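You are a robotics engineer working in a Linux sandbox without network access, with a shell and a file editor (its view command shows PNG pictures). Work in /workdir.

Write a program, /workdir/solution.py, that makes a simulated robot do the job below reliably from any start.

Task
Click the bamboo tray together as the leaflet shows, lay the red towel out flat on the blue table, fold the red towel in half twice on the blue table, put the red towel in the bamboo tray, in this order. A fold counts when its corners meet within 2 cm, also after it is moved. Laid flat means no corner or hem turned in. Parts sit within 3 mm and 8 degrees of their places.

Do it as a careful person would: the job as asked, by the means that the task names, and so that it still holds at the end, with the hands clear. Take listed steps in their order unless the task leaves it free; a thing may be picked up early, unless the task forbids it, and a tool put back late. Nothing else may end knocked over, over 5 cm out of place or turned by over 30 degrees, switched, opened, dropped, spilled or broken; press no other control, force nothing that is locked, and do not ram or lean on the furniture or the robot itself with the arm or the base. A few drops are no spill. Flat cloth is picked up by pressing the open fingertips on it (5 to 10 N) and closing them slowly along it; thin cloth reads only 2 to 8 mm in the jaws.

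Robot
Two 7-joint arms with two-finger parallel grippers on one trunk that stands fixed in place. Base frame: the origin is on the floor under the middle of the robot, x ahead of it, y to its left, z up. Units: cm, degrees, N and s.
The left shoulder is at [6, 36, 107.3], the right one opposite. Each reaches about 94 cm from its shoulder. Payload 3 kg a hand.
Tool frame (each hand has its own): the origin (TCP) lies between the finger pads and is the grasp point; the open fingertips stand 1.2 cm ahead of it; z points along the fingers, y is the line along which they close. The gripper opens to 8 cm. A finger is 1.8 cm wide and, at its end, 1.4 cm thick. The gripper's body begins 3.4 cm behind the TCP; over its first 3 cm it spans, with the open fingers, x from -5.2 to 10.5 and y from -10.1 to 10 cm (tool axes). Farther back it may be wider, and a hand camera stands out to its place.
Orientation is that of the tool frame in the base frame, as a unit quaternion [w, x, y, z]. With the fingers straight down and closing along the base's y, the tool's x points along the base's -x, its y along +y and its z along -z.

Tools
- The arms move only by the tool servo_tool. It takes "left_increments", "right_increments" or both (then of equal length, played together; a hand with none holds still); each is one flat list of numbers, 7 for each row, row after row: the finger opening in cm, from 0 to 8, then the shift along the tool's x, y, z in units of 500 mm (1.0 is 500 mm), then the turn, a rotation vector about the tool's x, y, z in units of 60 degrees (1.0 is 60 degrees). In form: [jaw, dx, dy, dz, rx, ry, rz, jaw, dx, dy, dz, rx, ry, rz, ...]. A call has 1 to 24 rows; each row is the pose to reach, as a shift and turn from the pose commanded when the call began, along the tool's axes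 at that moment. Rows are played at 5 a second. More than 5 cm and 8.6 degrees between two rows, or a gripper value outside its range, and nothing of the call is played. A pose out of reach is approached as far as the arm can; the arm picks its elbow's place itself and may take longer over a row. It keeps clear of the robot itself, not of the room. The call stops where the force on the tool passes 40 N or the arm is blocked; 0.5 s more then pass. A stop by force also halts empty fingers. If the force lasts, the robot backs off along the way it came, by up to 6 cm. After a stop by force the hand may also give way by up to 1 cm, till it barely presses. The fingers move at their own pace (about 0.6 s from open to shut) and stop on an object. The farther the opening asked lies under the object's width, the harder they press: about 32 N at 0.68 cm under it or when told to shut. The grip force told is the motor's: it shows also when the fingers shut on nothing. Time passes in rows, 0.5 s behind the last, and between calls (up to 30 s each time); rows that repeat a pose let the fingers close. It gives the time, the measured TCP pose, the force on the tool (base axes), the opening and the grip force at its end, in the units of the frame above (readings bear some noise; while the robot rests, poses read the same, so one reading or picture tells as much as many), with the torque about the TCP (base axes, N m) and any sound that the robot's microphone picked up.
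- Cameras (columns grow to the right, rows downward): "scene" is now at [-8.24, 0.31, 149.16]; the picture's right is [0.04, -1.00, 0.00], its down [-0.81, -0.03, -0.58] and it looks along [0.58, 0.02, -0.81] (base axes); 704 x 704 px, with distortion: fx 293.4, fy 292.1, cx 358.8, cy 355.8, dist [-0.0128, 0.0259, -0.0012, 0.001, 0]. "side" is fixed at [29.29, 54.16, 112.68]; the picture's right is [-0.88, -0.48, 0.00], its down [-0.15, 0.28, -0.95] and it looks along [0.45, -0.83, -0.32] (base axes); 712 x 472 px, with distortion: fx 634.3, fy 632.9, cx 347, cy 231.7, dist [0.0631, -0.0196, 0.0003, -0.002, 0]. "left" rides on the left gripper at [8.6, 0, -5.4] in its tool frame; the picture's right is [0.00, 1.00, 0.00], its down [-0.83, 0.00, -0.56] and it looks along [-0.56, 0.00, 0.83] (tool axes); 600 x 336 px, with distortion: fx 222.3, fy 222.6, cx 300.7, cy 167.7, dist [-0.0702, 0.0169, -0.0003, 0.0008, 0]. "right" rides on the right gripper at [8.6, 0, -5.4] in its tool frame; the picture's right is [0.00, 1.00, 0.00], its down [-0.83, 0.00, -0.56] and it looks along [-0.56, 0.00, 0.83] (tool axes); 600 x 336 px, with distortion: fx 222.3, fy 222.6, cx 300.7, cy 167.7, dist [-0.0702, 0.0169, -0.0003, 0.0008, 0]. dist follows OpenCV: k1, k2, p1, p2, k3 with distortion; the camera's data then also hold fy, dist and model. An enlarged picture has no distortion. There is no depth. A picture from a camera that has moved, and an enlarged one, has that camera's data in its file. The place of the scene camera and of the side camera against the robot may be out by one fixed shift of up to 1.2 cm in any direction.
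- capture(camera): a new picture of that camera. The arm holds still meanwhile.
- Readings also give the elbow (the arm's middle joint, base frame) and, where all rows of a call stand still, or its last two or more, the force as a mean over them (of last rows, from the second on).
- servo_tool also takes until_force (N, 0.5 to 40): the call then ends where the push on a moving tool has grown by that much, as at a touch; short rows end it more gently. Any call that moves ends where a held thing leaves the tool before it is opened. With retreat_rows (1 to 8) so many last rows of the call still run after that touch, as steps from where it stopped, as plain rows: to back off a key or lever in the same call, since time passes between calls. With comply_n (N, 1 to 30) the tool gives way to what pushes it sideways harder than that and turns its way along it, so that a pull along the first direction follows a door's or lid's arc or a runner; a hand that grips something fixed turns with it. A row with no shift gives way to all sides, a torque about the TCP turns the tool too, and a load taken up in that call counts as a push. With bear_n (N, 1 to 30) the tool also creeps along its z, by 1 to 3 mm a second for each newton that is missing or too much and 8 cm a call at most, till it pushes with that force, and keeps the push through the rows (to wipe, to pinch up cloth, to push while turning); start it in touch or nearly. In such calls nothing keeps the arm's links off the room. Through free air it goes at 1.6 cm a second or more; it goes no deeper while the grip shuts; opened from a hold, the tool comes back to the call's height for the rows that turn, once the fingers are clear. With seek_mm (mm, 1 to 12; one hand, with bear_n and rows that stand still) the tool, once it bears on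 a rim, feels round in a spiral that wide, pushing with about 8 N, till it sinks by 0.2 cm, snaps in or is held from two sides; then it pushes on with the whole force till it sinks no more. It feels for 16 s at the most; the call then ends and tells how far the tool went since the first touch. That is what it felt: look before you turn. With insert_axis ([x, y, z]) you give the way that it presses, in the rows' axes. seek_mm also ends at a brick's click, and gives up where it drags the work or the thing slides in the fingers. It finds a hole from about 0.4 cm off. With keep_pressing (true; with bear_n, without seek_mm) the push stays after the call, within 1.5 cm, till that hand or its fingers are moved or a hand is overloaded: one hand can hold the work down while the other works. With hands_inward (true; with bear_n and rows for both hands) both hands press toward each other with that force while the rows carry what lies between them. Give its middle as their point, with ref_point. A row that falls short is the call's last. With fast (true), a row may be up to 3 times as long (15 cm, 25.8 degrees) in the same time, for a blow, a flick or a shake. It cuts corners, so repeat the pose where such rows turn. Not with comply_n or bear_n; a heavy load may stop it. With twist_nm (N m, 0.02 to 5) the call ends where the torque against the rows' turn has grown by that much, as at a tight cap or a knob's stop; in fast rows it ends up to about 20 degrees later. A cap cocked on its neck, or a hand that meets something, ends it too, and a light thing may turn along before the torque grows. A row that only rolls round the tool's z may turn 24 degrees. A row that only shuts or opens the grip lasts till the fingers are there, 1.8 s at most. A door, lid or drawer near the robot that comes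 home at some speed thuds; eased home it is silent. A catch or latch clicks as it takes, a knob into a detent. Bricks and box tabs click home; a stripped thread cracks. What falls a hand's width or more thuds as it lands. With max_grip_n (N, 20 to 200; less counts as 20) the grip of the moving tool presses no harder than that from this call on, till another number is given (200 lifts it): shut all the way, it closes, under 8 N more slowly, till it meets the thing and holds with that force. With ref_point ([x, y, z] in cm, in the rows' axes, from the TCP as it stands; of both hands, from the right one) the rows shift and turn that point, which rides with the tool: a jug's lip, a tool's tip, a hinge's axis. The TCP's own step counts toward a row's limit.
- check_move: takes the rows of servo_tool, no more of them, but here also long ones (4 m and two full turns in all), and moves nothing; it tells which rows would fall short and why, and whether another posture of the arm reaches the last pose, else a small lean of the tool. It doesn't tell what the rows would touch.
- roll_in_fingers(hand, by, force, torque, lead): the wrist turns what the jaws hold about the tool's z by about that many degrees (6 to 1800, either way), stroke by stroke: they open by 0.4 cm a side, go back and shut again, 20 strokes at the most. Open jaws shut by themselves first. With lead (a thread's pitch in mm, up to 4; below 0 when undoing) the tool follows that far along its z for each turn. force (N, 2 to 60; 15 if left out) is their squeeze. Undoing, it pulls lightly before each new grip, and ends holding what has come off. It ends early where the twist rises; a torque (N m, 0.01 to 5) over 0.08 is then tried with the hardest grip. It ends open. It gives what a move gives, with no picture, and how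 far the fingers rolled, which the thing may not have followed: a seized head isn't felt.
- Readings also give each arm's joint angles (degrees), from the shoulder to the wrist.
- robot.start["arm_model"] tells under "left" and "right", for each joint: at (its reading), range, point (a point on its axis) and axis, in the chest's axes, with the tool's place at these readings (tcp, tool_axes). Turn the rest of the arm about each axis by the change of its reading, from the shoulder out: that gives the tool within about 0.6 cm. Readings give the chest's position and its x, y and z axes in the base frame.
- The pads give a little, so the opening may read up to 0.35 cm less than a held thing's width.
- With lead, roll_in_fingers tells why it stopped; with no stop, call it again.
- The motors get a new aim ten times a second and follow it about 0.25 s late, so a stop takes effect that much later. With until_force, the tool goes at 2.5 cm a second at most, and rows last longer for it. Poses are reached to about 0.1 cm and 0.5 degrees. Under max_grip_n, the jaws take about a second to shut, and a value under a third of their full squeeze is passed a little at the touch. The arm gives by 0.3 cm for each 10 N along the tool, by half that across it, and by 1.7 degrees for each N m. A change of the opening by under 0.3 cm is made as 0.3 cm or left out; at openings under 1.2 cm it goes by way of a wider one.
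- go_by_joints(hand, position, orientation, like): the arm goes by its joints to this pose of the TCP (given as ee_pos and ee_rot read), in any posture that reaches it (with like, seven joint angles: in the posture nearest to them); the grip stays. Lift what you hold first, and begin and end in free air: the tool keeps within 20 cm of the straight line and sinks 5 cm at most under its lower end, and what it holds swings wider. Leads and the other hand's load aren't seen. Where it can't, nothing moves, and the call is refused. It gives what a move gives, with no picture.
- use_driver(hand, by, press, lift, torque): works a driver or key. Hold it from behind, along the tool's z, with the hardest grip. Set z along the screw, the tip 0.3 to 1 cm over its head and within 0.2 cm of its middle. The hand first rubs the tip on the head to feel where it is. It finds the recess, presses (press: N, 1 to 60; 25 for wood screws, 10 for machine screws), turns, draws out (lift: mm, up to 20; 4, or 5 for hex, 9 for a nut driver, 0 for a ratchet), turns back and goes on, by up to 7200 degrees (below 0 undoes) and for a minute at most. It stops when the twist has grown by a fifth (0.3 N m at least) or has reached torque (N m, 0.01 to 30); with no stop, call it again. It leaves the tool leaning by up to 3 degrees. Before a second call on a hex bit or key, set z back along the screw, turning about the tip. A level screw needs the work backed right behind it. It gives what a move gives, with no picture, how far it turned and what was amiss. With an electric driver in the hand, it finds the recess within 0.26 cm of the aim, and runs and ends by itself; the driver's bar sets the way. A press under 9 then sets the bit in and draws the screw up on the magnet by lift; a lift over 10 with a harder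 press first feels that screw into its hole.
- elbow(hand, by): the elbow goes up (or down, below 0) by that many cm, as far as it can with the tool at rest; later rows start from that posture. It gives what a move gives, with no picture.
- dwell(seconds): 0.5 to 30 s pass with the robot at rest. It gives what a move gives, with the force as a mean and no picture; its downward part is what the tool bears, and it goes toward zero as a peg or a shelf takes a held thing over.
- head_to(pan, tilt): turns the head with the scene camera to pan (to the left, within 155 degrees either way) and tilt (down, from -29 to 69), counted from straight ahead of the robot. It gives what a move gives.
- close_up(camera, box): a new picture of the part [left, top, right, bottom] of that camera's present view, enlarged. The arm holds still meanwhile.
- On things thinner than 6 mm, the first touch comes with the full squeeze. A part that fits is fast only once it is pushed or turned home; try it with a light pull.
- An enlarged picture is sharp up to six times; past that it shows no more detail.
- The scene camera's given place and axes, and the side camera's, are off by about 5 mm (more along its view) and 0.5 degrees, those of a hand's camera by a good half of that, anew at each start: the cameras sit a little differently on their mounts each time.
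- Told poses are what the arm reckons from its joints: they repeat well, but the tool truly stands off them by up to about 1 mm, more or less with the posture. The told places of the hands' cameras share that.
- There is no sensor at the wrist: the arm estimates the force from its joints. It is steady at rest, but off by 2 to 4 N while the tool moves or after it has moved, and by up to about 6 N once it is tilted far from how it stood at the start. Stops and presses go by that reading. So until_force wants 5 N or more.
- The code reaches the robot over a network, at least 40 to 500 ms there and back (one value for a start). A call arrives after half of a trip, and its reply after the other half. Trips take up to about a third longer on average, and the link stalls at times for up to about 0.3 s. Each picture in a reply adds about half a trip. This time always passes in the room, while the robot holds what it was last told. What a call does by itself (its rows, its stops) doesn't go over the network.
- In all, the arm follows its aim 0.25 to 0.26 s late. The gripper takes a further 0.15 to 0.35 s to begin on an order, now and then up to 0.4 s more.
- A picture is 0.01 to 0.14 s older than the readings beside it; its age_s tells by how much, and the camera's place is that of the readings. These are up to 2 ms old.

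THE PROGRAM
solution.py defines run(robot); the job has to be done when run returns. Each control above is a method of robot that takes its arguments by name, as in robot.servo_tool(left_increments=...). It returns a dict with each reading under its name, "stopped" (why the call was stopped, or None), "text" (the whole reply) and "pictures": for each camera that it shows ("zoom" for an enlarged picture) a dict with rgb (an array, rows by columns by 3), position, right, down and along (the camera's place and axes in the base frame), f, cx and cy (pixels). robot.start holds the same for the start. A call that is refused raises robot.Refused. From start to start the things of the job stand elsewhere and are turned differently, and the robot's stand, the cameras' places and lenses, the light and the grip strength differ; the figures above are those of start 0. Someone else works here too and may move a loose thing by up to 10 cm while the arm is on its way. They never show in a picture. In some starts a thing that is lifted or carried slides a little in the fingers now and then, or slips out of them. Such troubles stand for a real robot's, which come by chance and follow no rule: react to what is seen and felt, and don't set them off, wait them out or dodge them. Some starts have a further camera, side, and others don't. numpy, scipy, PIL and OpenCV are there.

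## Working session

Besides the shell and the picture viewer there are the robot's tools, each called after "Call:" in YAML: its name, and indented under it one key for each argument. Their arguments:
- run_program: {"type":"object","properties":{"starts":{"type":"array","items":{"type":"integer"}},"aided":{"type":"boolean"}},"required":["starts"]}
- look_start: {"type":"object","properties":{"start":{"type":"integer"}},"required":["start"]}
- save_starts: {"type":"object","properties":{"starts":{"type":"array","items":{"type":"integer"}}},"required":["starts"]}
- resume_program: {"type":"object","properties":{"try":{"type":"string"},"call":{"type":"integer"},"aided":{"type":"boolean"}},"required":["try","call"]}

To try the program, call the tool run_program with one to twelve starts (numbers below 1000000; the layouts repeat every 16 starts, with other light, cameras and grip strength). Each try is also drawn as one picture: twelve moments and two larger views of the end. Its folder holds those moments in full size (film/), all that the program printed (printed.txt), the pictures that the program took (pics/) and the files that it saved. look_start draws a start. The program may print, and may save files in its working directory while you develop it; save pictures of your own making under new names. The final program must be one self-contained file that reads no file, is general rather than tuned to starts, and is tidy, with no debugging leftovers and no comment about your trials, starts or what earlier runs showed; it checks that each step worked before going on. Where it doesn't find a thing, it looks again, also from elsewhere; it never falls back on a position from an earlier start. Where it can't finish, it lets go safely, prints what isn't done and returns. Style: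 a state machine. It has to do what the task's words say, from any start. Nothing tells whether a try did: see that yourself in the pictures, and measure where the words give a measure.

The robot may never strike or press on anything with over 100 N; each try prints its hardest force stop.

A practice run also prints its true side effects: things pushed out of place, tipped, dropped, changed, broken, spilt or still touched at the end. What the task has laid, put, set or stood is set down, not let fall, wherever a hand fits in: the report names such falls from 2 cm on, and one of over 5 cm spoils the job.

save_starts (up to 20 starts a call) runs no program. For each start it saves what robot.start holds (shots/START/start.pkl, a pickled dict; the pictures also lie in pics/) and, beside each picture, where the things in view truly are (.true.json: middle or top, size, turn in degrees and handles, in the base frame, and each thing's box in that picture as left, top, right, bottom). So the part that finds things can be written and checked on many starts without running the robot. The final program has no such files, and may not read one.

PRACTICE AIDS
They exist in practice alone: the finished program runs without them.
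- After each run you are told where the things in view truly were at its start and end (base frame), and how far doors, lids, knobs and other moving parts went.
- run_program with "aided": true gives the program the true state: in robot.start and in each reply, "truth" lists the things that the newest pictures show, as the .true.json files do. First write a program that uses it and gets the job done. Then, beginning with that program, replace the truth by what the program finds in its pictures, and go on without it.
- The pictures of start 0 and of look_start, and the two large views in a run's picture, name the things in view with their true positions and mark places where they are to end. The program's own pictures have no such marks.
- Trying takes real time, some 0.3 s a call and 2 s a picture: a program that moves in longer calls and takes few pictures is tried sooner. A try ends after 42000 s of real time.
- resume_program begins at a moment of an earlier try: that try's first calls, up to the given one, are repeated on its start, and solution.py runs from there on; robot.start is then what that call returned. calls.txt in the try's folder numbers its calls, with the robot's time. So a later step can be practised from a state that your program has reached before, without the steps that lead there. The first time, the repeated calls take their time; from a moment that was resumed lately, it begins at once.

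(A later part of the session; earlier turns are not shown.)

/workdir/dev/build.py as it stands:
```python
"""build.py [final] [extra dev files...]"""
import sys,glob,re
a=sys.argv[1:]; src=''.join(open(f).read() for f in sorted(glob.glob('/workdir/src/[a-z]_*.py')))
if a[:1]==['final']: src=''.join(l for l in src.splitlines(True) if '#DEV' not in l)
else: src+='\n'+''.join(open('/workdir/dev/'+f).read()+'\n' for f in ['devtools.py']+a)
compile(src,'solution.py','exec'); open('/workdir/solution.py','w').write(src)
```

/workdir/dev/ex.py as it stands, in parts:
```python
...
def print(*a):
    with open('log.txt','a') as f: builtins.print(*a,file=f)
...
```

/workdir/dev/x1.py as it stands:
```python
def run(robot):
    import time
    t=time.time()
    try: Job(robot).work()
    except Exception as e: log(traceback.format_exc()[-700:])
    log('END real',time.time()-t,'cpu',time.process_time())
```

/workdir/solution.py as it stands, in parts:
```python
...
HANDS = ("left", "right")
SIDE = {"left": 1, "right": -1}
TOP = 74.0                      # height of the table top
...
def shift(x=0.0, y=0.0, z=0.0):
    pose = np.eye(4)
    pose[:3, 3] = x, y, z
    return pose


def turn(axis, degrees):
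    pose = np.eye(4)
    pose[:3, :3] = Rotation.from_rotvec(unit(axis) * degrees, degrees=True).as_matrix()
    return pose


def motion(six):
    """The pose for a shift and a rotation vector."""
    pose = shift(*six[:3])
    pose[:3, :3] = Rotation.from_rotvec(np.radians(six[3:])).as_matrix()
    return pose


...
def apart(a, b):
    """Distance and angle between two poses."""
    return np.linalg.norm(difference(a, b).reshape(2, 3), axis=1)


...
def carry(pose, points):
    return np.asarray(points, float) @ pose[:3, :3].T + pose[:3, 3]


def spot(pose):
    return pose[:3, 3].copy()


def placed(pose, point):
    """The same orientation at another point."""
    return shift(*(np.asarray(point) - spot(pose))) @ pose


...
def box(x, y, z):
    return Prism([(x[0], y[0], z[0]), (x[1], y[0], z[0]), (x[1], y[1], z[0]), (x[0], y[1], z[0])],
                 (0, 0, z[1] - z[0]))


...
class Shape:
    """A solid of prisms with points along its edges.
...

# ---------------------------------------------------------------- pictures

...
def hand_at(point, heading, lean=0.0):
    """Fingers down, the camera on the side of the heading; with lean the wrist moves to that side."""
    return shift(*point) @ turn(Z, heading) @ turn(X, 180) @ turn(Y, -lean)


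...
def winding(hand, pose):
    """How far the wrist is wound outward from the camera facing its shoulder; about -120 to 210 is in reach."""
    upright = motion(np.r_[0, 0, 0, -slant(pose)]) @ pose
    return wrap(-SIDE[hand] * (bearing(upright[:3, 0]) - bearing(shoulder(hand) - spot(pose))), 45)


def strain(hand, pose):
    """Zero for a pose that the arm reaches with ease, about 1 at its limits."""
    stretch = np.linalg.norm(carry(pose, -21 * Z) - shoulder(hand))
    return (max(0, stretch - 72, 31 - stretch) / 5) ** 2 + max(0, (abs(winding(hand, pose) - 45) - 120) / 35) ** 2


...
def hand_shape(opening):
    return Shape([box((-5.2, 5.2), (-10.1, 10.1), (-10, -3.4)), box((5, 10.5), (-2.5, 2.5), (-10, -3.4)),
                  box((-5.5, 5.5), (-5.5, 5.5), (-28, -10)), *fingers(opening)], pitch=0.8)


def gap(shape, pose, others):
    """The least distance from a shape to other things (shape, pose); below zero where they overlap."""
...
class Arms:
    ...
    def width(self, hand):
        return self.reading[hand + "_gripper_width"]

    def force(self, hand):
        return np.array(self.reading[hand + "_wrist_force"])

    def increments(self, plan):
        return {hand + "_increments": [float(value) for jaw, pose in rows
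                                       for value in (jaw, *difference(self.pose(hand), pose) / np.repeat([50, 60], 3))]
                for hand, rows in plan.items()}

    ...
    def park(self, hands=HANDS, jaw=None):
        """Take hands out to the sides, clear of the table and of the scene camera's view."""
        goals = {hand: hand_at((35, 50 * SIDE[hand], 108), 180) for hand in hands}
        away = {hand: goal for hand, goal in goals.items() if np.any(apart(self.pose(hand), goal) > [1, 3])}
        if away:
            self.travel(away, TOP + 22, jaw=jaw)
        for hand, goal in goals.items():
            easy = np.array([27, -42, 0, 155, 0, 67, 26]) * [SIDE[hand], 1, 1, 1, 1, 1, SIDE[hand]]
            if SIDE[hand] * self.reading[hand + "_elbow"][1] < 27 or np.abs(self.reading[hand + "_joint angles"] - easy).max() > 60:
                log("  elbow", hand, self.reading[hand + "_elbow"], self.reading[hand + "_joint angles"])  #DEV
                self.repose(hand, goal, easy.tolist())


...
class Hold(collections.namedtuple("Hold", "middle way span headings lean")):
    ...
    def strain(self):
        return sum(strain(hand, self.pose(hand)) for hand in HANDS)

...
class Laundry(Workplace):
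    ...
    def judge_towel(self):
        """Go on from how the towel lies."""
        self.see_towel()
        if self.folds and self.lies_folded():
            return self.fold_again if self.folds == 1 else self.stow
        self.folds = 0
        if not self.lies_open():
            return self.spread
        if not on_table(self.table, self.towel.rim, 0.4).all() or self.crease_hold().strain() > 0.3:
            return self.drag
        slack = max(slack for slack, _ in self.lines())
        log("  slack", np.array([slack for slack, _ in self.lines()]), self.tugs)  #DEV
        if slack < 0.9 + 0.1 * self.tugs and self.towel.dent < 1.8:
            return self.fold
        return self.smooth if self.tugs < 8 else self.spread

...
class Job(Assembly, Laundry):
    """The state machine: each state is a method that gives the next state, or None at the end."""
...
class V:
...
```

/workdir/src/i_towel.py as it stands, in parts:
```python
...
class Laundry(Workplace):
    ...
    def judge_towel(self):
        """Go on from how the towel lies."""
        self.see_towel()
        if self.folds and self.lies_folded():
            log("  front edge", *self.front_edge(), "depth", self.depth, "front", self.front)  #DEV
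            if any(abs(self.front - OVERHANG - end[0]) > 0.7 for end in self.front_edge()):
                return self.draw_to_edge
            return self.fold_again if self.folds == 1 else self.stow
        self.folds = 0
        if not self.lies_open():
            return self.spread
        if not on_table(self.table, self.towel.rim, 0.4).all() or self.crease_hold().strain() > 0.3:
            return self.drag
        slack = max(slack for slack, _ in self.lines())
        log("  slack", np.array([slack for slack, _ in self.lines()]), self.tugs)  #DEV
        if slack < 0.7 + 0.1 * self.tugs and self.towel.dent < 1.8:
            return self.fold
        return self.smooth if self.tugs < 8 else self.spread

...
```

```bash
        """Bring the tray up, take the folded towel by its open edges and lay it in."""
        if not self.bring_tray(np.mean(self.front_edge(), 0)[1] - 32.5):
            return self.judge_towel
        hold, (x, y, _) = self.scoop(), spot(self.tray)
        high = hold.at(self.front + 4, z=TOP + 25, lean=-15 * X)
        way = wrap(bearing(self.tray[:3, 0]), 90, 180)

        def over(along, z):
            return high.at(*(np.array([x, y, TOP + z]) + along * toward(way - 90)), way=way)

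        self.lead(high, over(7.5, 25), rest=4)
        V.peek(self)  #DEV
        self.lead(over(7.5, 17.5), over(-6.4, 3.3), step=2)
        V.peek(self, "left")  #DEV
        self.arms.grip(HANDS, 1.6)
        self.lead(over(-8.4, 3.5), over(-8.8, 14), step=1.5)
        self.see_towel()
        V.finish(self)  #DEV
        return None

    def put_towel_down(self):
        """Lower cloth that a hand still holds onto the table, and let go of it."""
        arms = self.arms
        holding = [hand for hand in HANDS if arms.jaw[hand] == 0 and arms.width(hand) >= 0.1]
        arms.follow({hand: [raised(arms.pose(hand), 6)] for hand in HANDS}, step=3)
        if holding:
            now = np.mean([tips(arms.pose(hand)) for hand in holding], 0)
            for goal in ([self.front + 24, self.middle + 8, max(now[2], TOP + 26)], [self.front + 12, self.middle + 8, TOP + 3]):
                paths = {hand: [motion(np.r_[tips(pose) + goal - now, -slant(pose)]) @ shift(*-tips(pose)) @ pose]
                         for hand in holding for pose in [arms.pose(hand)]}
                arms.follow(paths, step=3)
                now = np.array(goal)
            arms.grip(holding, PINCH)
            arms.rise(holding, 12)
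E
python3 - <<'E'
s=open('/workdir/dev/devtools.py').read()
s=s[:s.index('def true_towel')]+'''def true_towel(view):
    for t in view.truth:
        if t['name']=='red towel':
            C=np.array(t['own_corners']); g=[round(float(np.linalg.norm(C[i]-C[j])),1) for i in range(4) for j in range(i)]
            return C.ravel().round(1).tolist(),t['top_z'],t['lies_open'],*(['GAPS',g] if min(g)<5 else [])
    return ()
class V:
    press=6; ease=0.5; like=True; loss=7.2; back=0.5; lay='A'; peeks=True
    @staticmethod
    def peek(job,hand=None):
        if not V.peeks: return
        if hand: view=job.eyes.take(hand,(170,110,430,336))
        else: view=job.eyes.take('scene',(130,80,570,520))
        log('   peek',view.n,[tips(job.arms.pose(h)) for h in HANDS],*true_towel(view))
    @staticmethod
    def finish(job):
        x,y,_=spot(job.tray); view=job.eyes.scene((x-22,x+22),(y-22,y+22)); log('FINAL',view.n,spot(job.tray),*true_towel(view))
'''
open('/workdir/dev/devtools.py','w').write(s)
E
cat /workdir/src/h_assembly.py | sed -n 1,326p
```

```text
# ---------------------------------------------------------------- putting the tray together

def top_grip(kind, along=0.0):
    """The tool in the frame of a standing part that it holds from above."""
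    return hand_at((along, 0, SHAPES[kind].high[2] - 0.5), 0)


class Assembly(Workplace):
    """The states that click the parts into the tray. The right hand does the work, the left helps."""

    @property
    def kind(self):
        """The part of the leaflet's next step."""
        return next(kind for k, (kind, _) in enumerate(SITES) if k not in self.seated)

    def parts_in(self, view, inside):
        """The loose parts that a view shows on the table, or inside the tray, as (score, kind, pose)."""
        def on_open_table(points):
            local = carry(inverse(self.leaflet), points)
            return on_table(self.table, points, 0.5) & ((local[..., 0] < -1) | (np.abs(local[..., 1]) > 25))

        if inside:
            kinds, known = [self.kind], self.seated_parts()
            where = spot(self.tray), TOP + FLOOR, lambda points: in_tray(self.tray, points)
        else:
            kinds = sorted((kind for k, (kind, _) in enumerate(SITES) if k not in self.seated), key="block".__eq__)
            known = self.seated_parts() + [(TRAY, self.tray)]
            where = spot(self.table) + 30 * X, TOP, on_open_table
        found = []
        for kind in kinds:
            pose, score = find_part(view, kind, *where, known)
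            if score > 0.6 and (kind == self.kind or score < 1): log("  seen", view.n, kind, score, *(() if pose is None else (spot(pose), is_lying(pose), versus(view, kind, pose))))  #DEV
            if score > 0.7:
                red = sample(view.colour("towel"), view.project(carry(pose, SHAPES[kind].core))).mean()
                if red > 0.03: log("  red", red)  #DEV
                found.append((score * (red < 0.12), kind, pose))
                known = known + [(SHAPES[kind], pose)]
        return found

    def looks_for_parts(self):
        """Ever wider looks for the parts; each gives what it shows and the score that ends the search."""
        (x, y, _), front, middle = spot(self.tray), self.front, self.table[1, 3]
        yield self.parts_in(self.eyes.scene((front, front + 48), (middle - 36, middle + 26)), False), SURE
        yield self.parts_in(self.eyes.scene((x - 20, x + 20), (y - 20, y + 20)), True), SURE
        for aside in (-36, 36):
            yield self.parts_in(self.eyes.scene((front, front + 60), (middle + aside - 32, middle + aside + 32)), False), 1.1
        for heading in (270, 200) if self.kind != "rail" else ():
            self.arms.travel({"right": looking_at((front + 26, middle - 6, TOP), 38, heading, 0)})
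            yield self.parts_in(self.eyes.hand("right"), False), 1.15

    def find_parts(self):
        """Find the next part; if it shows nowhere, the towel may lie on it."""
        self.arms.park(jaw=8.0)
        self.follow_tray()
        seen, best = [], 0
        for found, enough in self.looks_for_parts():
            seen = sorted(seen + found, key=lambda item: (item[1] != self.kind, -item[0]))
            best = max([score for score, kind, _ in seen if kind == self.kind], default=0)
            if best > enough:
                break
        self.loose = []
        for _, kind, pose in seen:
            if all(np.linalg.norm(middle_of(kind, pose) - middle_of(*other)) > 2.5 for other in self.loose):
                self.loose.append((kind, pose))
        return self.draw_tray_near if best > (SURE if self.kind == "rail" else 0.8) else self.draw_towel_aside

    def draw_tray_near(self):
        """Slide the tray toward the robot if its far side is out of easy reach."""
        def effort(tray):
            return max(min(strain("right", tray @ site @ flip @ top_grip(kind)) for flip in (np.eye(4), HALF_TURN))
                       for k, (kind, site) in enumerate(SITES) if k not in self.seated)

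        log("  effort", effort(self.tray))  #DEV
        if effort(self.tray) > 0.05 and not in_tray(self.tray, spot(self.loose[0][1])):
            options = [(3 * effort(tray) + 0.02 * np.linalg.norm(way), tray)
                       for way in cells((-20, 0), (-6, 7), 2.0) for tray in [shift(*way) @ self.tray]
                       if on_table(self.table, carry(tray, TRAY_BODY.corners), 1).all()]
            for cost, tray in sorted(options, key=lambda item: item[0]):
                if cost < 3 * effort(self.tray) and self.way_is_clear(tray):
                    log("  slide", spot(self.tray), spot(tray), effort(tray))  #DEV
                    self.slide_tray(tray)
                    break
        return self.pick

    def plan_grasp(self, pose, lift=0.0):
        """The best way to take the next part: the tool's pose, the opening, and the part's pose in the tool."""
        kind, lying = self.kind, is_lying(pose)
        others = self.surroundings(self.loose[1:]) + [(TRAY_WALLS, self.tray)] + self.seated_parts()
        shape, middle, heading = SHAPES[kind], middle_of(kind, pose), bearing(pose[:3, 0])
        opening = {"rail": 3.6, "board": 7.2, "block": 6.2}[kind] if lying else 3.6
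        height = middle[2] - shape.high[1] + TIP + 0.15 + lift if lying else pose[2, 3] + shape.high[2] - 0.5
        tilts = (0, 8, -8, 16, -16, 24, -24, 32, -32) if not lying else (0, 8, -8) if kind == "rail" else (0,)
        hand, options = hand_shape(opening), []
        for flip, along, lean, tilt in itertools.product((0, 180), (0, 1.2, -1.2, 2.4, -2.4), (0, 10, -10, 20, -20), tilts):
            if lying and (along < 0 or lean < 0):
                continue
            corner = 0.9 * abs(np.sin(np.radians(lean))) + lying * (opening / 2 + 1.4) * abs(np.sin(np.radians(tilt)))
            square = hand_at((*middle[:2], height + corner), heading + flip) @ shift(along, 0, 0)
            tool = square @ turn(X, tilt) @ turn(Y, -lean)
            cost = strain("right", tool) + abs(along) / shape.high[0] + abs(lean) / 50 + abs(tilt) / (30 - 20 * lying)
            options.append((cost + abs(winding("right", tool)) / 2000, tool, inverse(square @ turn(Y, -lean)) @ pose))
        best = (np.inf, None, None)
        for cost, tool, held in sorted(options, key=lambda item: item[0]):
            if cost >= best[0]:
                break
            room = min(gap(hand, tool, others), carry(tool, hand.prisms[0].corners)[:, 2].min() - TOP)
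            cost += 2 * max(0, 1.2 - room) + 5 * max(0, 0.3 - room)
            if cost < best[0]:
                best = (cost, tool, held)
                self.dev = (cost, room)  #DEV
        log("  grasp", np.array(self.dev), spot(best[1]), slant(best[1]), winding("right", best[1]))  #DEV
        return best[1], opening, best[2]

    def pick(self):
        """Look at the next part from close by, take it and lift it."""
        arms, kind, pose = self.arms, self.kind, self.loose[0][1]
        tool, opening, _ = self.plan_grasp(pose)
        aside = tool[:3, 1] * np.sign(tool[:3, 1] @ (shoulder("right") - spot(tool))) * [1, 1, 0]
        arms.travel({"right": shift(*(4.5 * aside + 9 * Z)) @ tool}, jaw=opening)
        view = self.eyes.hand("right")
        hidden = [self.own_hand()] + [(SHAPES[other], at) for other, at in self.loose[1:]]
        floor = TOP + FLOOR * in_tray(self.tray, spot(pose))
        colour = part_colour(view, kind, spot(pose), floor)
        pose, score = search(view, SHAPES[kind], [slid(pose, (0, 0, yaw)) for yaw in range(-12, 13, 3)],
                             cells((-2, 2.1), (-2, 2.1), 0.25), colour, 0.25, 2, hidden)
        log("  close", view.n, score, difference(self.loose[0][1], pose)[[0, 1, 5]], versus(view, kind, pose))  #DEV
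        if score < SURE:
            near = spot(self.loose[0][1])
            other, merit = find_part(view, kind, near, floor, lambda points: np.linalg.norm(points - near, axis=-1) < 18,
                                     hidden + self.seated_parts() + [(TRAY, self.tray)] * (floor == TOP))
            log("  anew", merit, *(() if other is None else (spot(other), is_lying(other), versus(view, kind, other))))  #DEV
            if merit > max(SURE, score + 0.2):
                self.loose[0] = kind, other
                return self.pick
            if score < 0.75:
                return self.find_parts
        around = view.project(middle_of(kind, pose) + cells((-5, 5), (-5, 5), 0.5, -0.6))
        tool, opening, held = self.plan_grasp(pose, 0.35 * (sample(view.colour("towel"), around).mean() > 0.03))
        above = tool @ shift(0, 0, -5)
        arms.travel({"right": above}, height=above[2, 3] + 4, step=4.5)
        if not arms.move("right", tool, step=1.5, until_force=10):
            raise Trouble(f"the fingers do not get down round the {kind}")
        arms.grip(["right"], 0)
        across = {"rail": 1.0}.get(kind, SHAPES[kind].high[2]) if is_lying(pose) else 1.3
        log("  gripped", arms.width("right"), arms.reading["right_finger_force"], arms.force("right"))  #DEV
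        if abs(arms.width("right") - across) > 0.35:
            arms.grip(["right"], opening)
            raise Trouble(f"the {kind} is not squarely in the fingers")
        self.held = held
        arms.move("right", raised(tool, 1.5), raised(shift(*(aside * 1.5)) @ tool, 9), step=3)
        self.check_hold()
        return self.stand_up if is_lying(pose) else self.align

    def check_hold(self):
        if self.arms.width("right") < 0.6:
            raise Trouble(f"the {self.kind} has slipped out of the fingers")

    def stand_up(self):
        """Turn a lying part upright: the left hand takes its end and rolls it, the right takes it anew."""
        arms, kind = self.arms, self.kind
        shape = SHAPES[kind]
        way = np.sign(self.held[0, 0])                       # the part's x along the tool's x, or against it
        level = hand_at((self.front + 15, -6, TOP + 17), -75)
        flat = motion(np.r_[0, 0, 0, 0, np.degrees(np.arcsin(way * self.held[2, 0])), 0])
        arms.travel({"right": level @ flat}, step=4.5)
        part = arms.pose("right") @ self.held @ (np.eye(4) if way > 0 else HALF_TURN)
        reach = shape.high[0] - 1.1
        hold = shift(-reach, 0, 2.7 if kind == "rail" else shape.middle[2]) @ turn(Y, 90) @ HALF_TURN
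        roll = -90 * np.sign(part[:3, 2] @ np.cross(level[:3, 0], Z))
        lying = part @ shift(*shape.middle) @ turn(X, -4 * np.sign(part[2, 1]) * (kind == "rail")) @ shift(*-shape.middle)
        left = lying @ hold
        ready = turn(left[:3, 2], roll) @ left
        ready = placed(ready, spot(left) - 12 * left[:3, 2])
        arms.travel({"left": hand_at(spot(ready) + [0, 12, 8], 180)}, jaw=4.5)
        if not (arms.move("left", ready, step=9) and arms.move("left", left @ shift(0, 0, -5), step=9)
                and arms.move("left", left, step=2.5, rest=1)):
            raise Trouble("the left hand does not reach the part")
        arms.grip(["left"], 0)
        log("  left holds", arms.width("left"), arms.force("left"), arms.force("right"))  #DEV
        if abs(arms.width("left") - 1.3) > 0.35:
            raise Trouble(f"the left hand has missed the {kind}")
        arms.grip(["right"], 8.0)
        self.held = None
        upright = placed(ready, spot(left))
        right = upright @ inverse(hold) @ top_grip(kind, max(0, 4.5 - reach))
        arms.move("right", raised(right, 4))
        arms.move("left", upright, step=9, rest=1)
        arms.move("right", right, jaw=4.0, step=1.5, rest=1)
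        arms.grip(["right"], 0)
        log("  right holds", arms.width("right"), arms.force("left"), arms.force("right"))  #DEV
        if abs(arms.width("right") - 1.3) > 0.35:
            raise Trouble(f"the right hand has missed the {kind}")
        self.held = inverse(arms.pose("right")) @ arms.pose("left") @ inverse(hold)
        arms.grip(["left"], 4.5)
        arms.move("left", upright @ shift(0, 0, -10), hand_at(spot(ready) + [0, 12, 8], 180), step=9)
        return self.align

    def held_in(self, view):
        """The held part's pose in the tool as the hand's camera shows it; it may have slid in the fingers."""
        tool, hidden, fits = self.arms.pose("right"), [self.own_hand()], []
        for along, pitch in itertools.product((0, 0.3, -0.3, 0.9, -0.9), (0, 8, -8)):
            def held(n):
                return motion([along + n[0], n[1], n[2], 0, pitch + n[3], 0]) @ self.held

            numbers, (share,) = fit(lambda n: [(view, view.camera, SHAPES[self.kind], tool @ held(n), hidden)],
                                    np.array([0.5, 0.1, 0.4, 3] if pitch else [0.5, 0.1, 0.1, 0.25]), (14, 6, 3, 2))
            fits.append((share - 0.02 * abs(along) - 0.12 * bool(pitch), held(numbers)))
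        share, held = max(fits, key=lambda item: item[0])
        log("  held", view.n, share, difference(np.eye(4), held @ inverse(self.held))[[0, 1, 2, 4]], "before", versus(view, self.kind, tool @ self.held), "after", versus(view, self.kind, tool @ held))  #DEV
        pickle.dump((view.n, self.kind, self.held, self.tray), open("held.pkl", "ab"))  #DEV
        if share < 0.4:
            raise Trouble(f"the {self.kind} sits askew in the fingers")
        return held

    def align(self):
        """Carry the held part to its place, and see from high and from low how the tray and the part stand."""
        arms, kind = self.arms, self.kind

        def cost(item):
            tool = self.tray @ item[1] @ inverse(self.held)
            crowded = max(0, 1 - gap(hand_shape(2), tool, self.surroundings(self.loose[1:])))
            unwinding = abs(winding("right", tool) - winding("right", arms.pose("right")))
            return strain("right", tool) + 3 * crowded + unwinding / 900

        def look(aside, height):
            inward = unit((spot(self.tray) - spot(self.tray @ site)) * [1, 1, 0])
            goal = placed(self.tray @ site, spot(self.tray @ site) * [1, 1, 0] + aside * inward + (TOP + RIM + height) * Z)
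            arms.travel({"right": goal @ inverse(self.held)}, height=TOP + 13, step=4.5)
            self.check_hold()
            return self.eyes.hand("right")

        def hidden():
            return [self.own_hand(), (SHAPES[kind], arms.pose("right") @ self.held), *self.seated_parts()]

        self.site = min(((k, site @ flip) for k, (other, site) in enumerate(SITES) for flip in (np.eye(4), HALF_TURN)
                         if other == kind and k not in self.seated), key=cost)
        site = self.site[1]
        self.tray = self.tray_in(look(10, 12), hidden())
        view = look(4, 3.5)
        self.held = self.held_in(view)
        numbers, (share,) = fit(lambda n: [(view, view.camera, TRAY_WITH_PINS, slid(self.tray, n), hidden())],
                                np.array([0.2, 0.2, 0.5]), (6, 4, 2.5, 2))
        self.tray = slid(self.tray, numbers)
        log("  low", share, numbers, versus(view, "tray", self.tray))  #DEV
        return self.insert if share > 0.4 else self.align

    def enter_slot(self, site):
        """Dip one corner into the slot, bring it up against its side and its end, and swing the rest in after it."""
        arms, length, grip = self.arms, SHAPES[self.kind].high[0], inverse(self.held)
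        end = np.sign(grip[0, 3] + 0.5 * grip[0, 0])
        side = np.sign(site[:3, 1] @ (shoulder("right") - spot(site)))

        def dipped(depth, back, aside, roll, rise=0.8):
            """The tool's pose with the leading corner that deep and that far from its place."""
            corner = np.array([end * length, side * 0.6, 0])
            return (site @ shift(*(corner + [-end * back, -side * aside, RIM - FLOOR - depth]))
                    @ turn(Y, end * np.degrees(rise / length)) @ turn(X, -side * roll) @ shift(*-corner) @ grip)

        arms.move("right", dipped(-1.5, 0.7, 0.3, 10), dipped(-0.4, 0.7, 0.3, 10), step=2, rest=2)
        arms.move("right", dipped(0.27, 0.7, 0.3, 10), dipped(0.3, 0.7, 0.3, 10), dipped(0.42, 0.7, -0.2, 10),
                  *(dipped(0.7 - roll / 40, 0.7, -0.15, roll) for roll in (8, 6, 4, 2, 0)),
                  dipped(0.7, -0.2, -0.05, 0), step=0.17)
        log("  slid", difference(dipped(0.7, -0.2, -0.05, 0), arms.pose("right")), arms.force("right"))  #DEV
        arms.move("right", *(dipped(0.7, max(-0.5, 0.6 * rise - 0.68), -0.05, 0, rise) for rise in np.linspace(0.7, 0, 8)),
                  dipped(1.6, -0.45, -0.05, 0, 0), step=0.2, until_force=12)
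        log("  swung", difference(dipped(1.6, -0.1, -0.05, 0, 0), arms.pose("right")), arms.force("right"))  #DEV
        arms.play({"right": [(0, arms.pose("right"))] * 5}, bear_n=12)

    def enter_pins(self, site):
        """Lower the rail's feet onto the pins, feeling round if they land on top, and press till it clicks."""
        arms, home, clicks = self.arms, site @ inverse(self.held), self.arms.clicks
        arms.move("right", raised(home, 2.5), raised(home, 1.5), step=2, rest=2)
        arms.move("right", raised(home, 0.55), step=0.2, until_force=5)
        log("  eased", difference(home, arms.pose("right")), arms.force("right"))  #DEV
        if arms.pose("right")[2, 3] > home[2, 3] + 0.68:
            arms.play({"right": [(0, arms.pose("right"))] * 3}, bear_n=10, seek_mm=3, insert_axis=(-home[2, :3]).tolist())
            log("  sought", difference(home, arms.pose("right")), arms.force("right"), extra(arms.reading))  #DEV
        for force in (12, 22, 30):
            if arms.clicks == clicks and arms.pose("right")[2, 3] < home[2, 3] + 0.75:
                arms.play({"right": [(0, arms.pose("right"))] * 6}, bear_n=force)
                log("  pressed", force, difference(home, arms.pose("right")), arms.force("right"))  #DEV
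        if arms.clicks == clicks and arms.pose("right")[2, 3] < home[2, 3] + 0.4:
            arms.move("right", raised(arms.pose("right"), -1.6), step=0.08)
            log("  forced", difference(home, arms.pose("right")), arms.force("right"))  #DEV
        if arms.clicks == clicks:
            raise Trouble("the rail has not clicked home")

    def insert(self):
        """Put the held part in, check that it is home and let go of it."""
        arms, kind = self.arms, self.kind
        index, site = self.site[0], self.tray @ self.site[1]
        if kind == "rail":
            self.enter_pins(site)
        else:
            self.enter_slot(site)
            log("  home", difference(site @ inverse(self.held), arms.pose("right")), arms.force("right"))  #DEV
            if abs(difference(site, arms.pose("right") @ self.held)[2]) > 0.35:
                raise Trouble(f"the {kind} has not gone down into its slot")
        arms.grip(["right"], 4.0)
        self.held = None
        self.seated.append(index)
        arms.rise(["right"], 8)
        view = self.eyes.hand("right")  #DEV
        log("  seated", view.n, versus(view, kind, site), versus(view, "tray", self.tray))  #DEV
        return self.carry_on

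    def put_part_down(self):
        """Set a part that a hand still holds down in the tray, or under the left hand on the table."""
        arms = self.arms
        holding = [hand for hand in HANDS if arms.jaw[hand] == 0 and arms.width(hand) > 0.6]
        if "right" in holding and self.held is not None:
            if arms.pose("left")[2, 2] > -0.5:
                arms.grip(["left"], 5.0)
                arms.move("left", arms.pose("left") @ shift(0, 0, -12))
            arms.move("right", raised(arms.pose("right"), 4), step=1)
            if arms.width("right") > 0.6 and arms.reading["stopped"] is None:
                heading = wrap(bearing(self.tray[:3, 0]), 200, 180)
                arms.travel({"right": hand_at(spot(self.tray) + 9 * Z, heading)}, height=TOP + 14, step=4.5)
            holding = ["right"]
        for hand in holding[::-1]:
            arms.move(hand, placed(arms.pose(hand), [*spot(arms.pose(hand))[:2], TOP + 1.5]), step=0.5, until_force=6)
            arms.grip([hand], min(8.0, arms.width(hand) + 2.5))
            arms.move(hand, arms.pose(hand) @ shift(0, 0, -6), step=2)
        self.held = None
```

```bash
cd /workdir/dev && cat > dry.py <<'E'
"""dry run of the towel states with an ideal robot and drawn outlines"""
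import sys,os,subprocess
subprocess.run(['python3','/workdir/dev/build.py','x1.py']); os.chdir('/tmp')
exec(open('/workdir/solution.py').read())
QUIET=len(sys.argv)>1
def log(*a):
    if not QUIET: print(*['%.2f'%x if isinstance(x,(float,np.floating)) else x for x in a])
def note(*a): pass
V.peeks=False
class Fake:
    class Refused(Exception): pass
    def __init__(s):
        s.P={h:hand_at((35,50*SIDE[h],108),180) for h in HANDS}; s.w={h:8 for h in HANDS}; s.t=0; s.start=s.read(); s.worst={}
    def read(s):
        r={'t':s.t,'stopped':None,'text':'','pictures':{}}
        for h in HANDS:
            r.update({h+'_ee_pos':spot(s.P[h]),h+'_ee_rot':np.roll(Rotation.from_matrix(s.P[h][:3,:3]).as_quat(),1),h+'_gripper_width':s.w[h] or .25,h+'_wrist_force':[0,0,0],h+'_elbow':[0,35*SIDE[h],130],h+'_joint angles':np.array([27,-42,0,155,0,67,26])*[SIDE[h],1,1,1,1,1,SIDE[h]]})
        return r
    def servo_tool(s,**k):
        for h in HANDS:
            if h+'_increments' not in k: continue
            rows=np.reshape(k[h+'_increments'],(-1,7)); assert len(rows)<=24; P0=prev=s.P[h]
            for row in rows:
                P=P0@motion(row[1:]*np.repeat([50,60],3)); assert np.all(apart(prev,P)<np.array([5,8.6])*(3 if k.get('fast') else 1)),apart(prev,P); prev=P
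                st=strain(h,P); low=carry(P,hand_shape(row[0]).prisms[0].corners)
                key=(STATE[0],h)
                if st>s.worst.get(key,(.3,))[0]: s.worst[key]=(round(st,1),spot(P).round(),round(winding(h,P)))
                g=gap(HAND,P,[(TOPBOX,shift(job.front,0,TOP))]) if P[2,3]<TOP+10 else 9
                if g<.5: print('   BODY',STATE[0],h,round(g,1),spot(P))
            s.P[h]=P; s.w[h]=rows[-1,0]
        s.t+=len(rows)*.2+.9
        if 'until_force' in k and STATE[0]=='spread':
            m=(spot(s.P['left'])+spot(s.P['right']))/2
            for h in HANDS: s.P[h]=placed(s.P[h],m+SIDE[h]*20*Y)
        return s.read()
    def go_by_joints(s,hand,position,orientation,like=None):
        P=shift(*position); P[:3,:3]=Rotation.from_quat(np.roll(orientation,-1)).as_matrix(); s.P[hand]=P; return s.read()
HAND=Shape([box((-5.2,10.5),(-10.1,10.1),(-6.4,-3.4))],pitch=1); TOPBOX=Shape([box((0,70),(-60,60),(-2,0))],pitch=6)
class FV:
    n=0; truth=[]
    def __init__(s,poly): s.m=cv2.fillPoly(np.zeros((1200,1600),np.float32),[np.rint(s.project(np.array(poly))).astype(np.int32)],1)
    def project(s,p): return np.stack([800-p[...,1]*8,1100-p[...,0]*8],-1)
    def colour(s,n): return s.m if n=='towel' else 1-s.m
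def rect(x,y,dx,dy,yaw=0): return carry(shift(x,y,TOP)@turn(Z,yaw),[(-dx/2,dy/2,0),(-dx/2,-dy/2,0),(dx/2,-dy/2,0),(dx/2,dy/2,0)])
STATE=['']
for front,cy,first,lay in ((45.3,-15,'flat','A'),(30.3,-5,'turned','A'),(40.3,5,'heap','A'),(40.3,-15,'heap','B'),(35.3,0,'heap','B'),(45.3,-5,'heap','B'),(45.3,-5,'turned','B')):
    print('#####',front,cy,first,lay); V.lay=lay
    robot=Fake(); job=Job(robot); job.table=shift(front,cy,TOP); job.seated=[0,1,2,3]; job.calibrated=True; job.tray=shift(front+14.5,job.middle-32.5,TOP)@turn(Z,90); m=job.middle
    poly=[{'flat':rect(front+23,cy+25,35.4,49.9,4),'turned':rect(front+23,cy+33,35.4,49.9,26),'heap':rect(front+24,cy+20,20,19)}[first]]
    job.eyes.scene=lambda x,y: FV(poly[0]); job.eyes.hand=lambda h: FV(poly[0]); job.follow_tray=lambda: None; job.slide_tray=lambda g: setattr(job,'tray',g)
    state=job.judge_towel; n=0
    while state and n<30:
        STATE[0]=name=state.__name__; n+=1
        if name!='judge_towel': print('==',name,round(robot.t))
        if name=='fold_again': poly[0]=rect(front+18,m,30,25)
        state=state()
        if name=='spread': poly[0]=rect(front+20,m+5,34,49.9)
        if name in('smooth','drag'): poly[0]=rect(front+20,m+5,35.4,49.9)
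        if name=='fold': poly[0]=rect(front+20.3,m,35.4,25,2)
        if name=='fold_again': poly[0]=rect(front+11.5,m,17.7,25)
        if name=='draw_to_edge': poly[0]=rect(front-1.9+17.7/job.folds,m,35.4/job.folds,25)
    print(round(robot.t),robot.worst)
E
python3 dry.py q 2>&1 | cut -c1-600
```

```text
##### 45.3 -15 flat A
== drag 0
== spread 0
== smooth 31
== fold 44
== draw_to_edge 68
== fold_again 80
== draw_to_edge 115
== stow 127
156 {('spread', 'right'): (np.float64(1.0), array([ 86.,  -3., 112.]), -22), ('fold', 'left'): (np.float64(1.7), array([80., -4., 77.]), -29), ('judge_towel', 'left'): (np.float64(1.5), array([80., -4., 96.]), -29), ('fold_again', 'left'): (np.float64(0.8), array([43., 22., 87.]), 69), ('stow', 'left'): (np.float64(0.8), array([43., 22., 87.]), 69)}
##### 30.3 -5 turned A
== drag 0
== fold 15
== draw_to_edge 39
== fold_again 51
== draw_to_edge 85
== stow 97
126 {('fold_again', 'left'): (np.float64(0.9), array([28., 11., 87.]), 41), ('stow', 'left'): (np.float64(0.9), array([28., 11., 87.]), 41), ('stow', 'right'): (np.float64(1.5), array([ 36., -41.,  88.]), 100)}
##### 40.3 5 heap A
== spread 0
== smooth 52
== fold 64
== draw_to_edge 88
== fold_again 100
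== draw_to_edge 134
== stow 146
175 {('fold', 'left'): (np.float64(0.8), array([75., -8., 77.]), -32), ('judge_towel', 'left'): (np.float64(0.7), array([75., -8., 96.]), -32), ('fold_again', 'left'): (np.float64(1.5), array([38., 18., 87.]), 61), ('stow', 'left'): (np.float64(1.5), array([38., 18., 87.]), 61)}
##### 40.3 -15 heap B
== spread 0
== smooth 54
== fold 66
== draw_to_edge 90
== fold_again 102
== draw_to_edge 136
== stow 148
177 {('fold', 'left'): (np.float64(0.8), array([75., -8., 77.]), -32), ('judge_towel', 'left'): (np.float64(0.7), array([75., -8., 96.]), -32), ('fold_again', 'left'): (np.float64(1.5), array([38., 18., 87.]), 61), ('stow', 'left'): (np.float64(1.5), array([38., 18., 87.]), 61)}
##### 35.3 0 heap B
== spread 0
== smooth 54
== fold 67
== draw_to_edge 91
== fold_again 102
== draw_to_edge 137
== stow 148
178 {('fold', 'left'): (np.float64(0.3), array([ 70., -12.,  77.]), -37), ('fold_again', 'left'): (np.float64(1.6), array([33., 15., 87.]), 52), ('stow', 'left'): (np.float64(1.6), array([33., 15., 87.]), 52)}
##### 45.3 -5 heap B
== spread 0
== smooth 55
== fold 67
== draw_to_edge 91
== fold_again 103
== draw_to_edge 138
== stow 151
180 {('spread', 'left'): (np.float64(0.5), array([76.,  7., 76.]), 67), ('spread', 'right'): (np.float64(1.2), array([81., -3., 76.]), 156), ('judge_towel', 'right'): (np.float64(0.5), array([81., -7., 96.]), 159), ('fold', 'left'): (np.float64(1.7), array([80., -4., 77.]), -29), ('judge_towel', 'left'): (np.float64(1.5), array([80., -4., 96.]), -29), ('fold_again', 'left'): (np.float64(0.8), array([43., 22., 87.]), 69), ('stow', 'left'): (np.float64(0.8), array([43., 22., 87.]), 69)}
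##### 45.3 -5 turned B
== drag 0
== spread 0
== smooth 35
== fold 47
== draw_to_edge 71
== fold_again 83
== draw_to_edge 118
== stow 130
160 {('spread', 'right'): (np.float64(1.2), array([81., -3., 76.]), -24), ('judge_towel', 'right'): (np.float64(0.5), array([81., -7., 96.]), -21), ('fold', 'left'): (np.float64(1.7), array([80., -4., 77.]), -29), ('judge_towel', 'left'): (np.float64(1.5), array([80., -4., 96.]), -29), ('fold_again', 'left'): (np.float64(0.8), array([43., 22., 87.]), 69), ('stow', 'left'): (np.float64(0.8), array([43., 22., 87.]), 69)}
```

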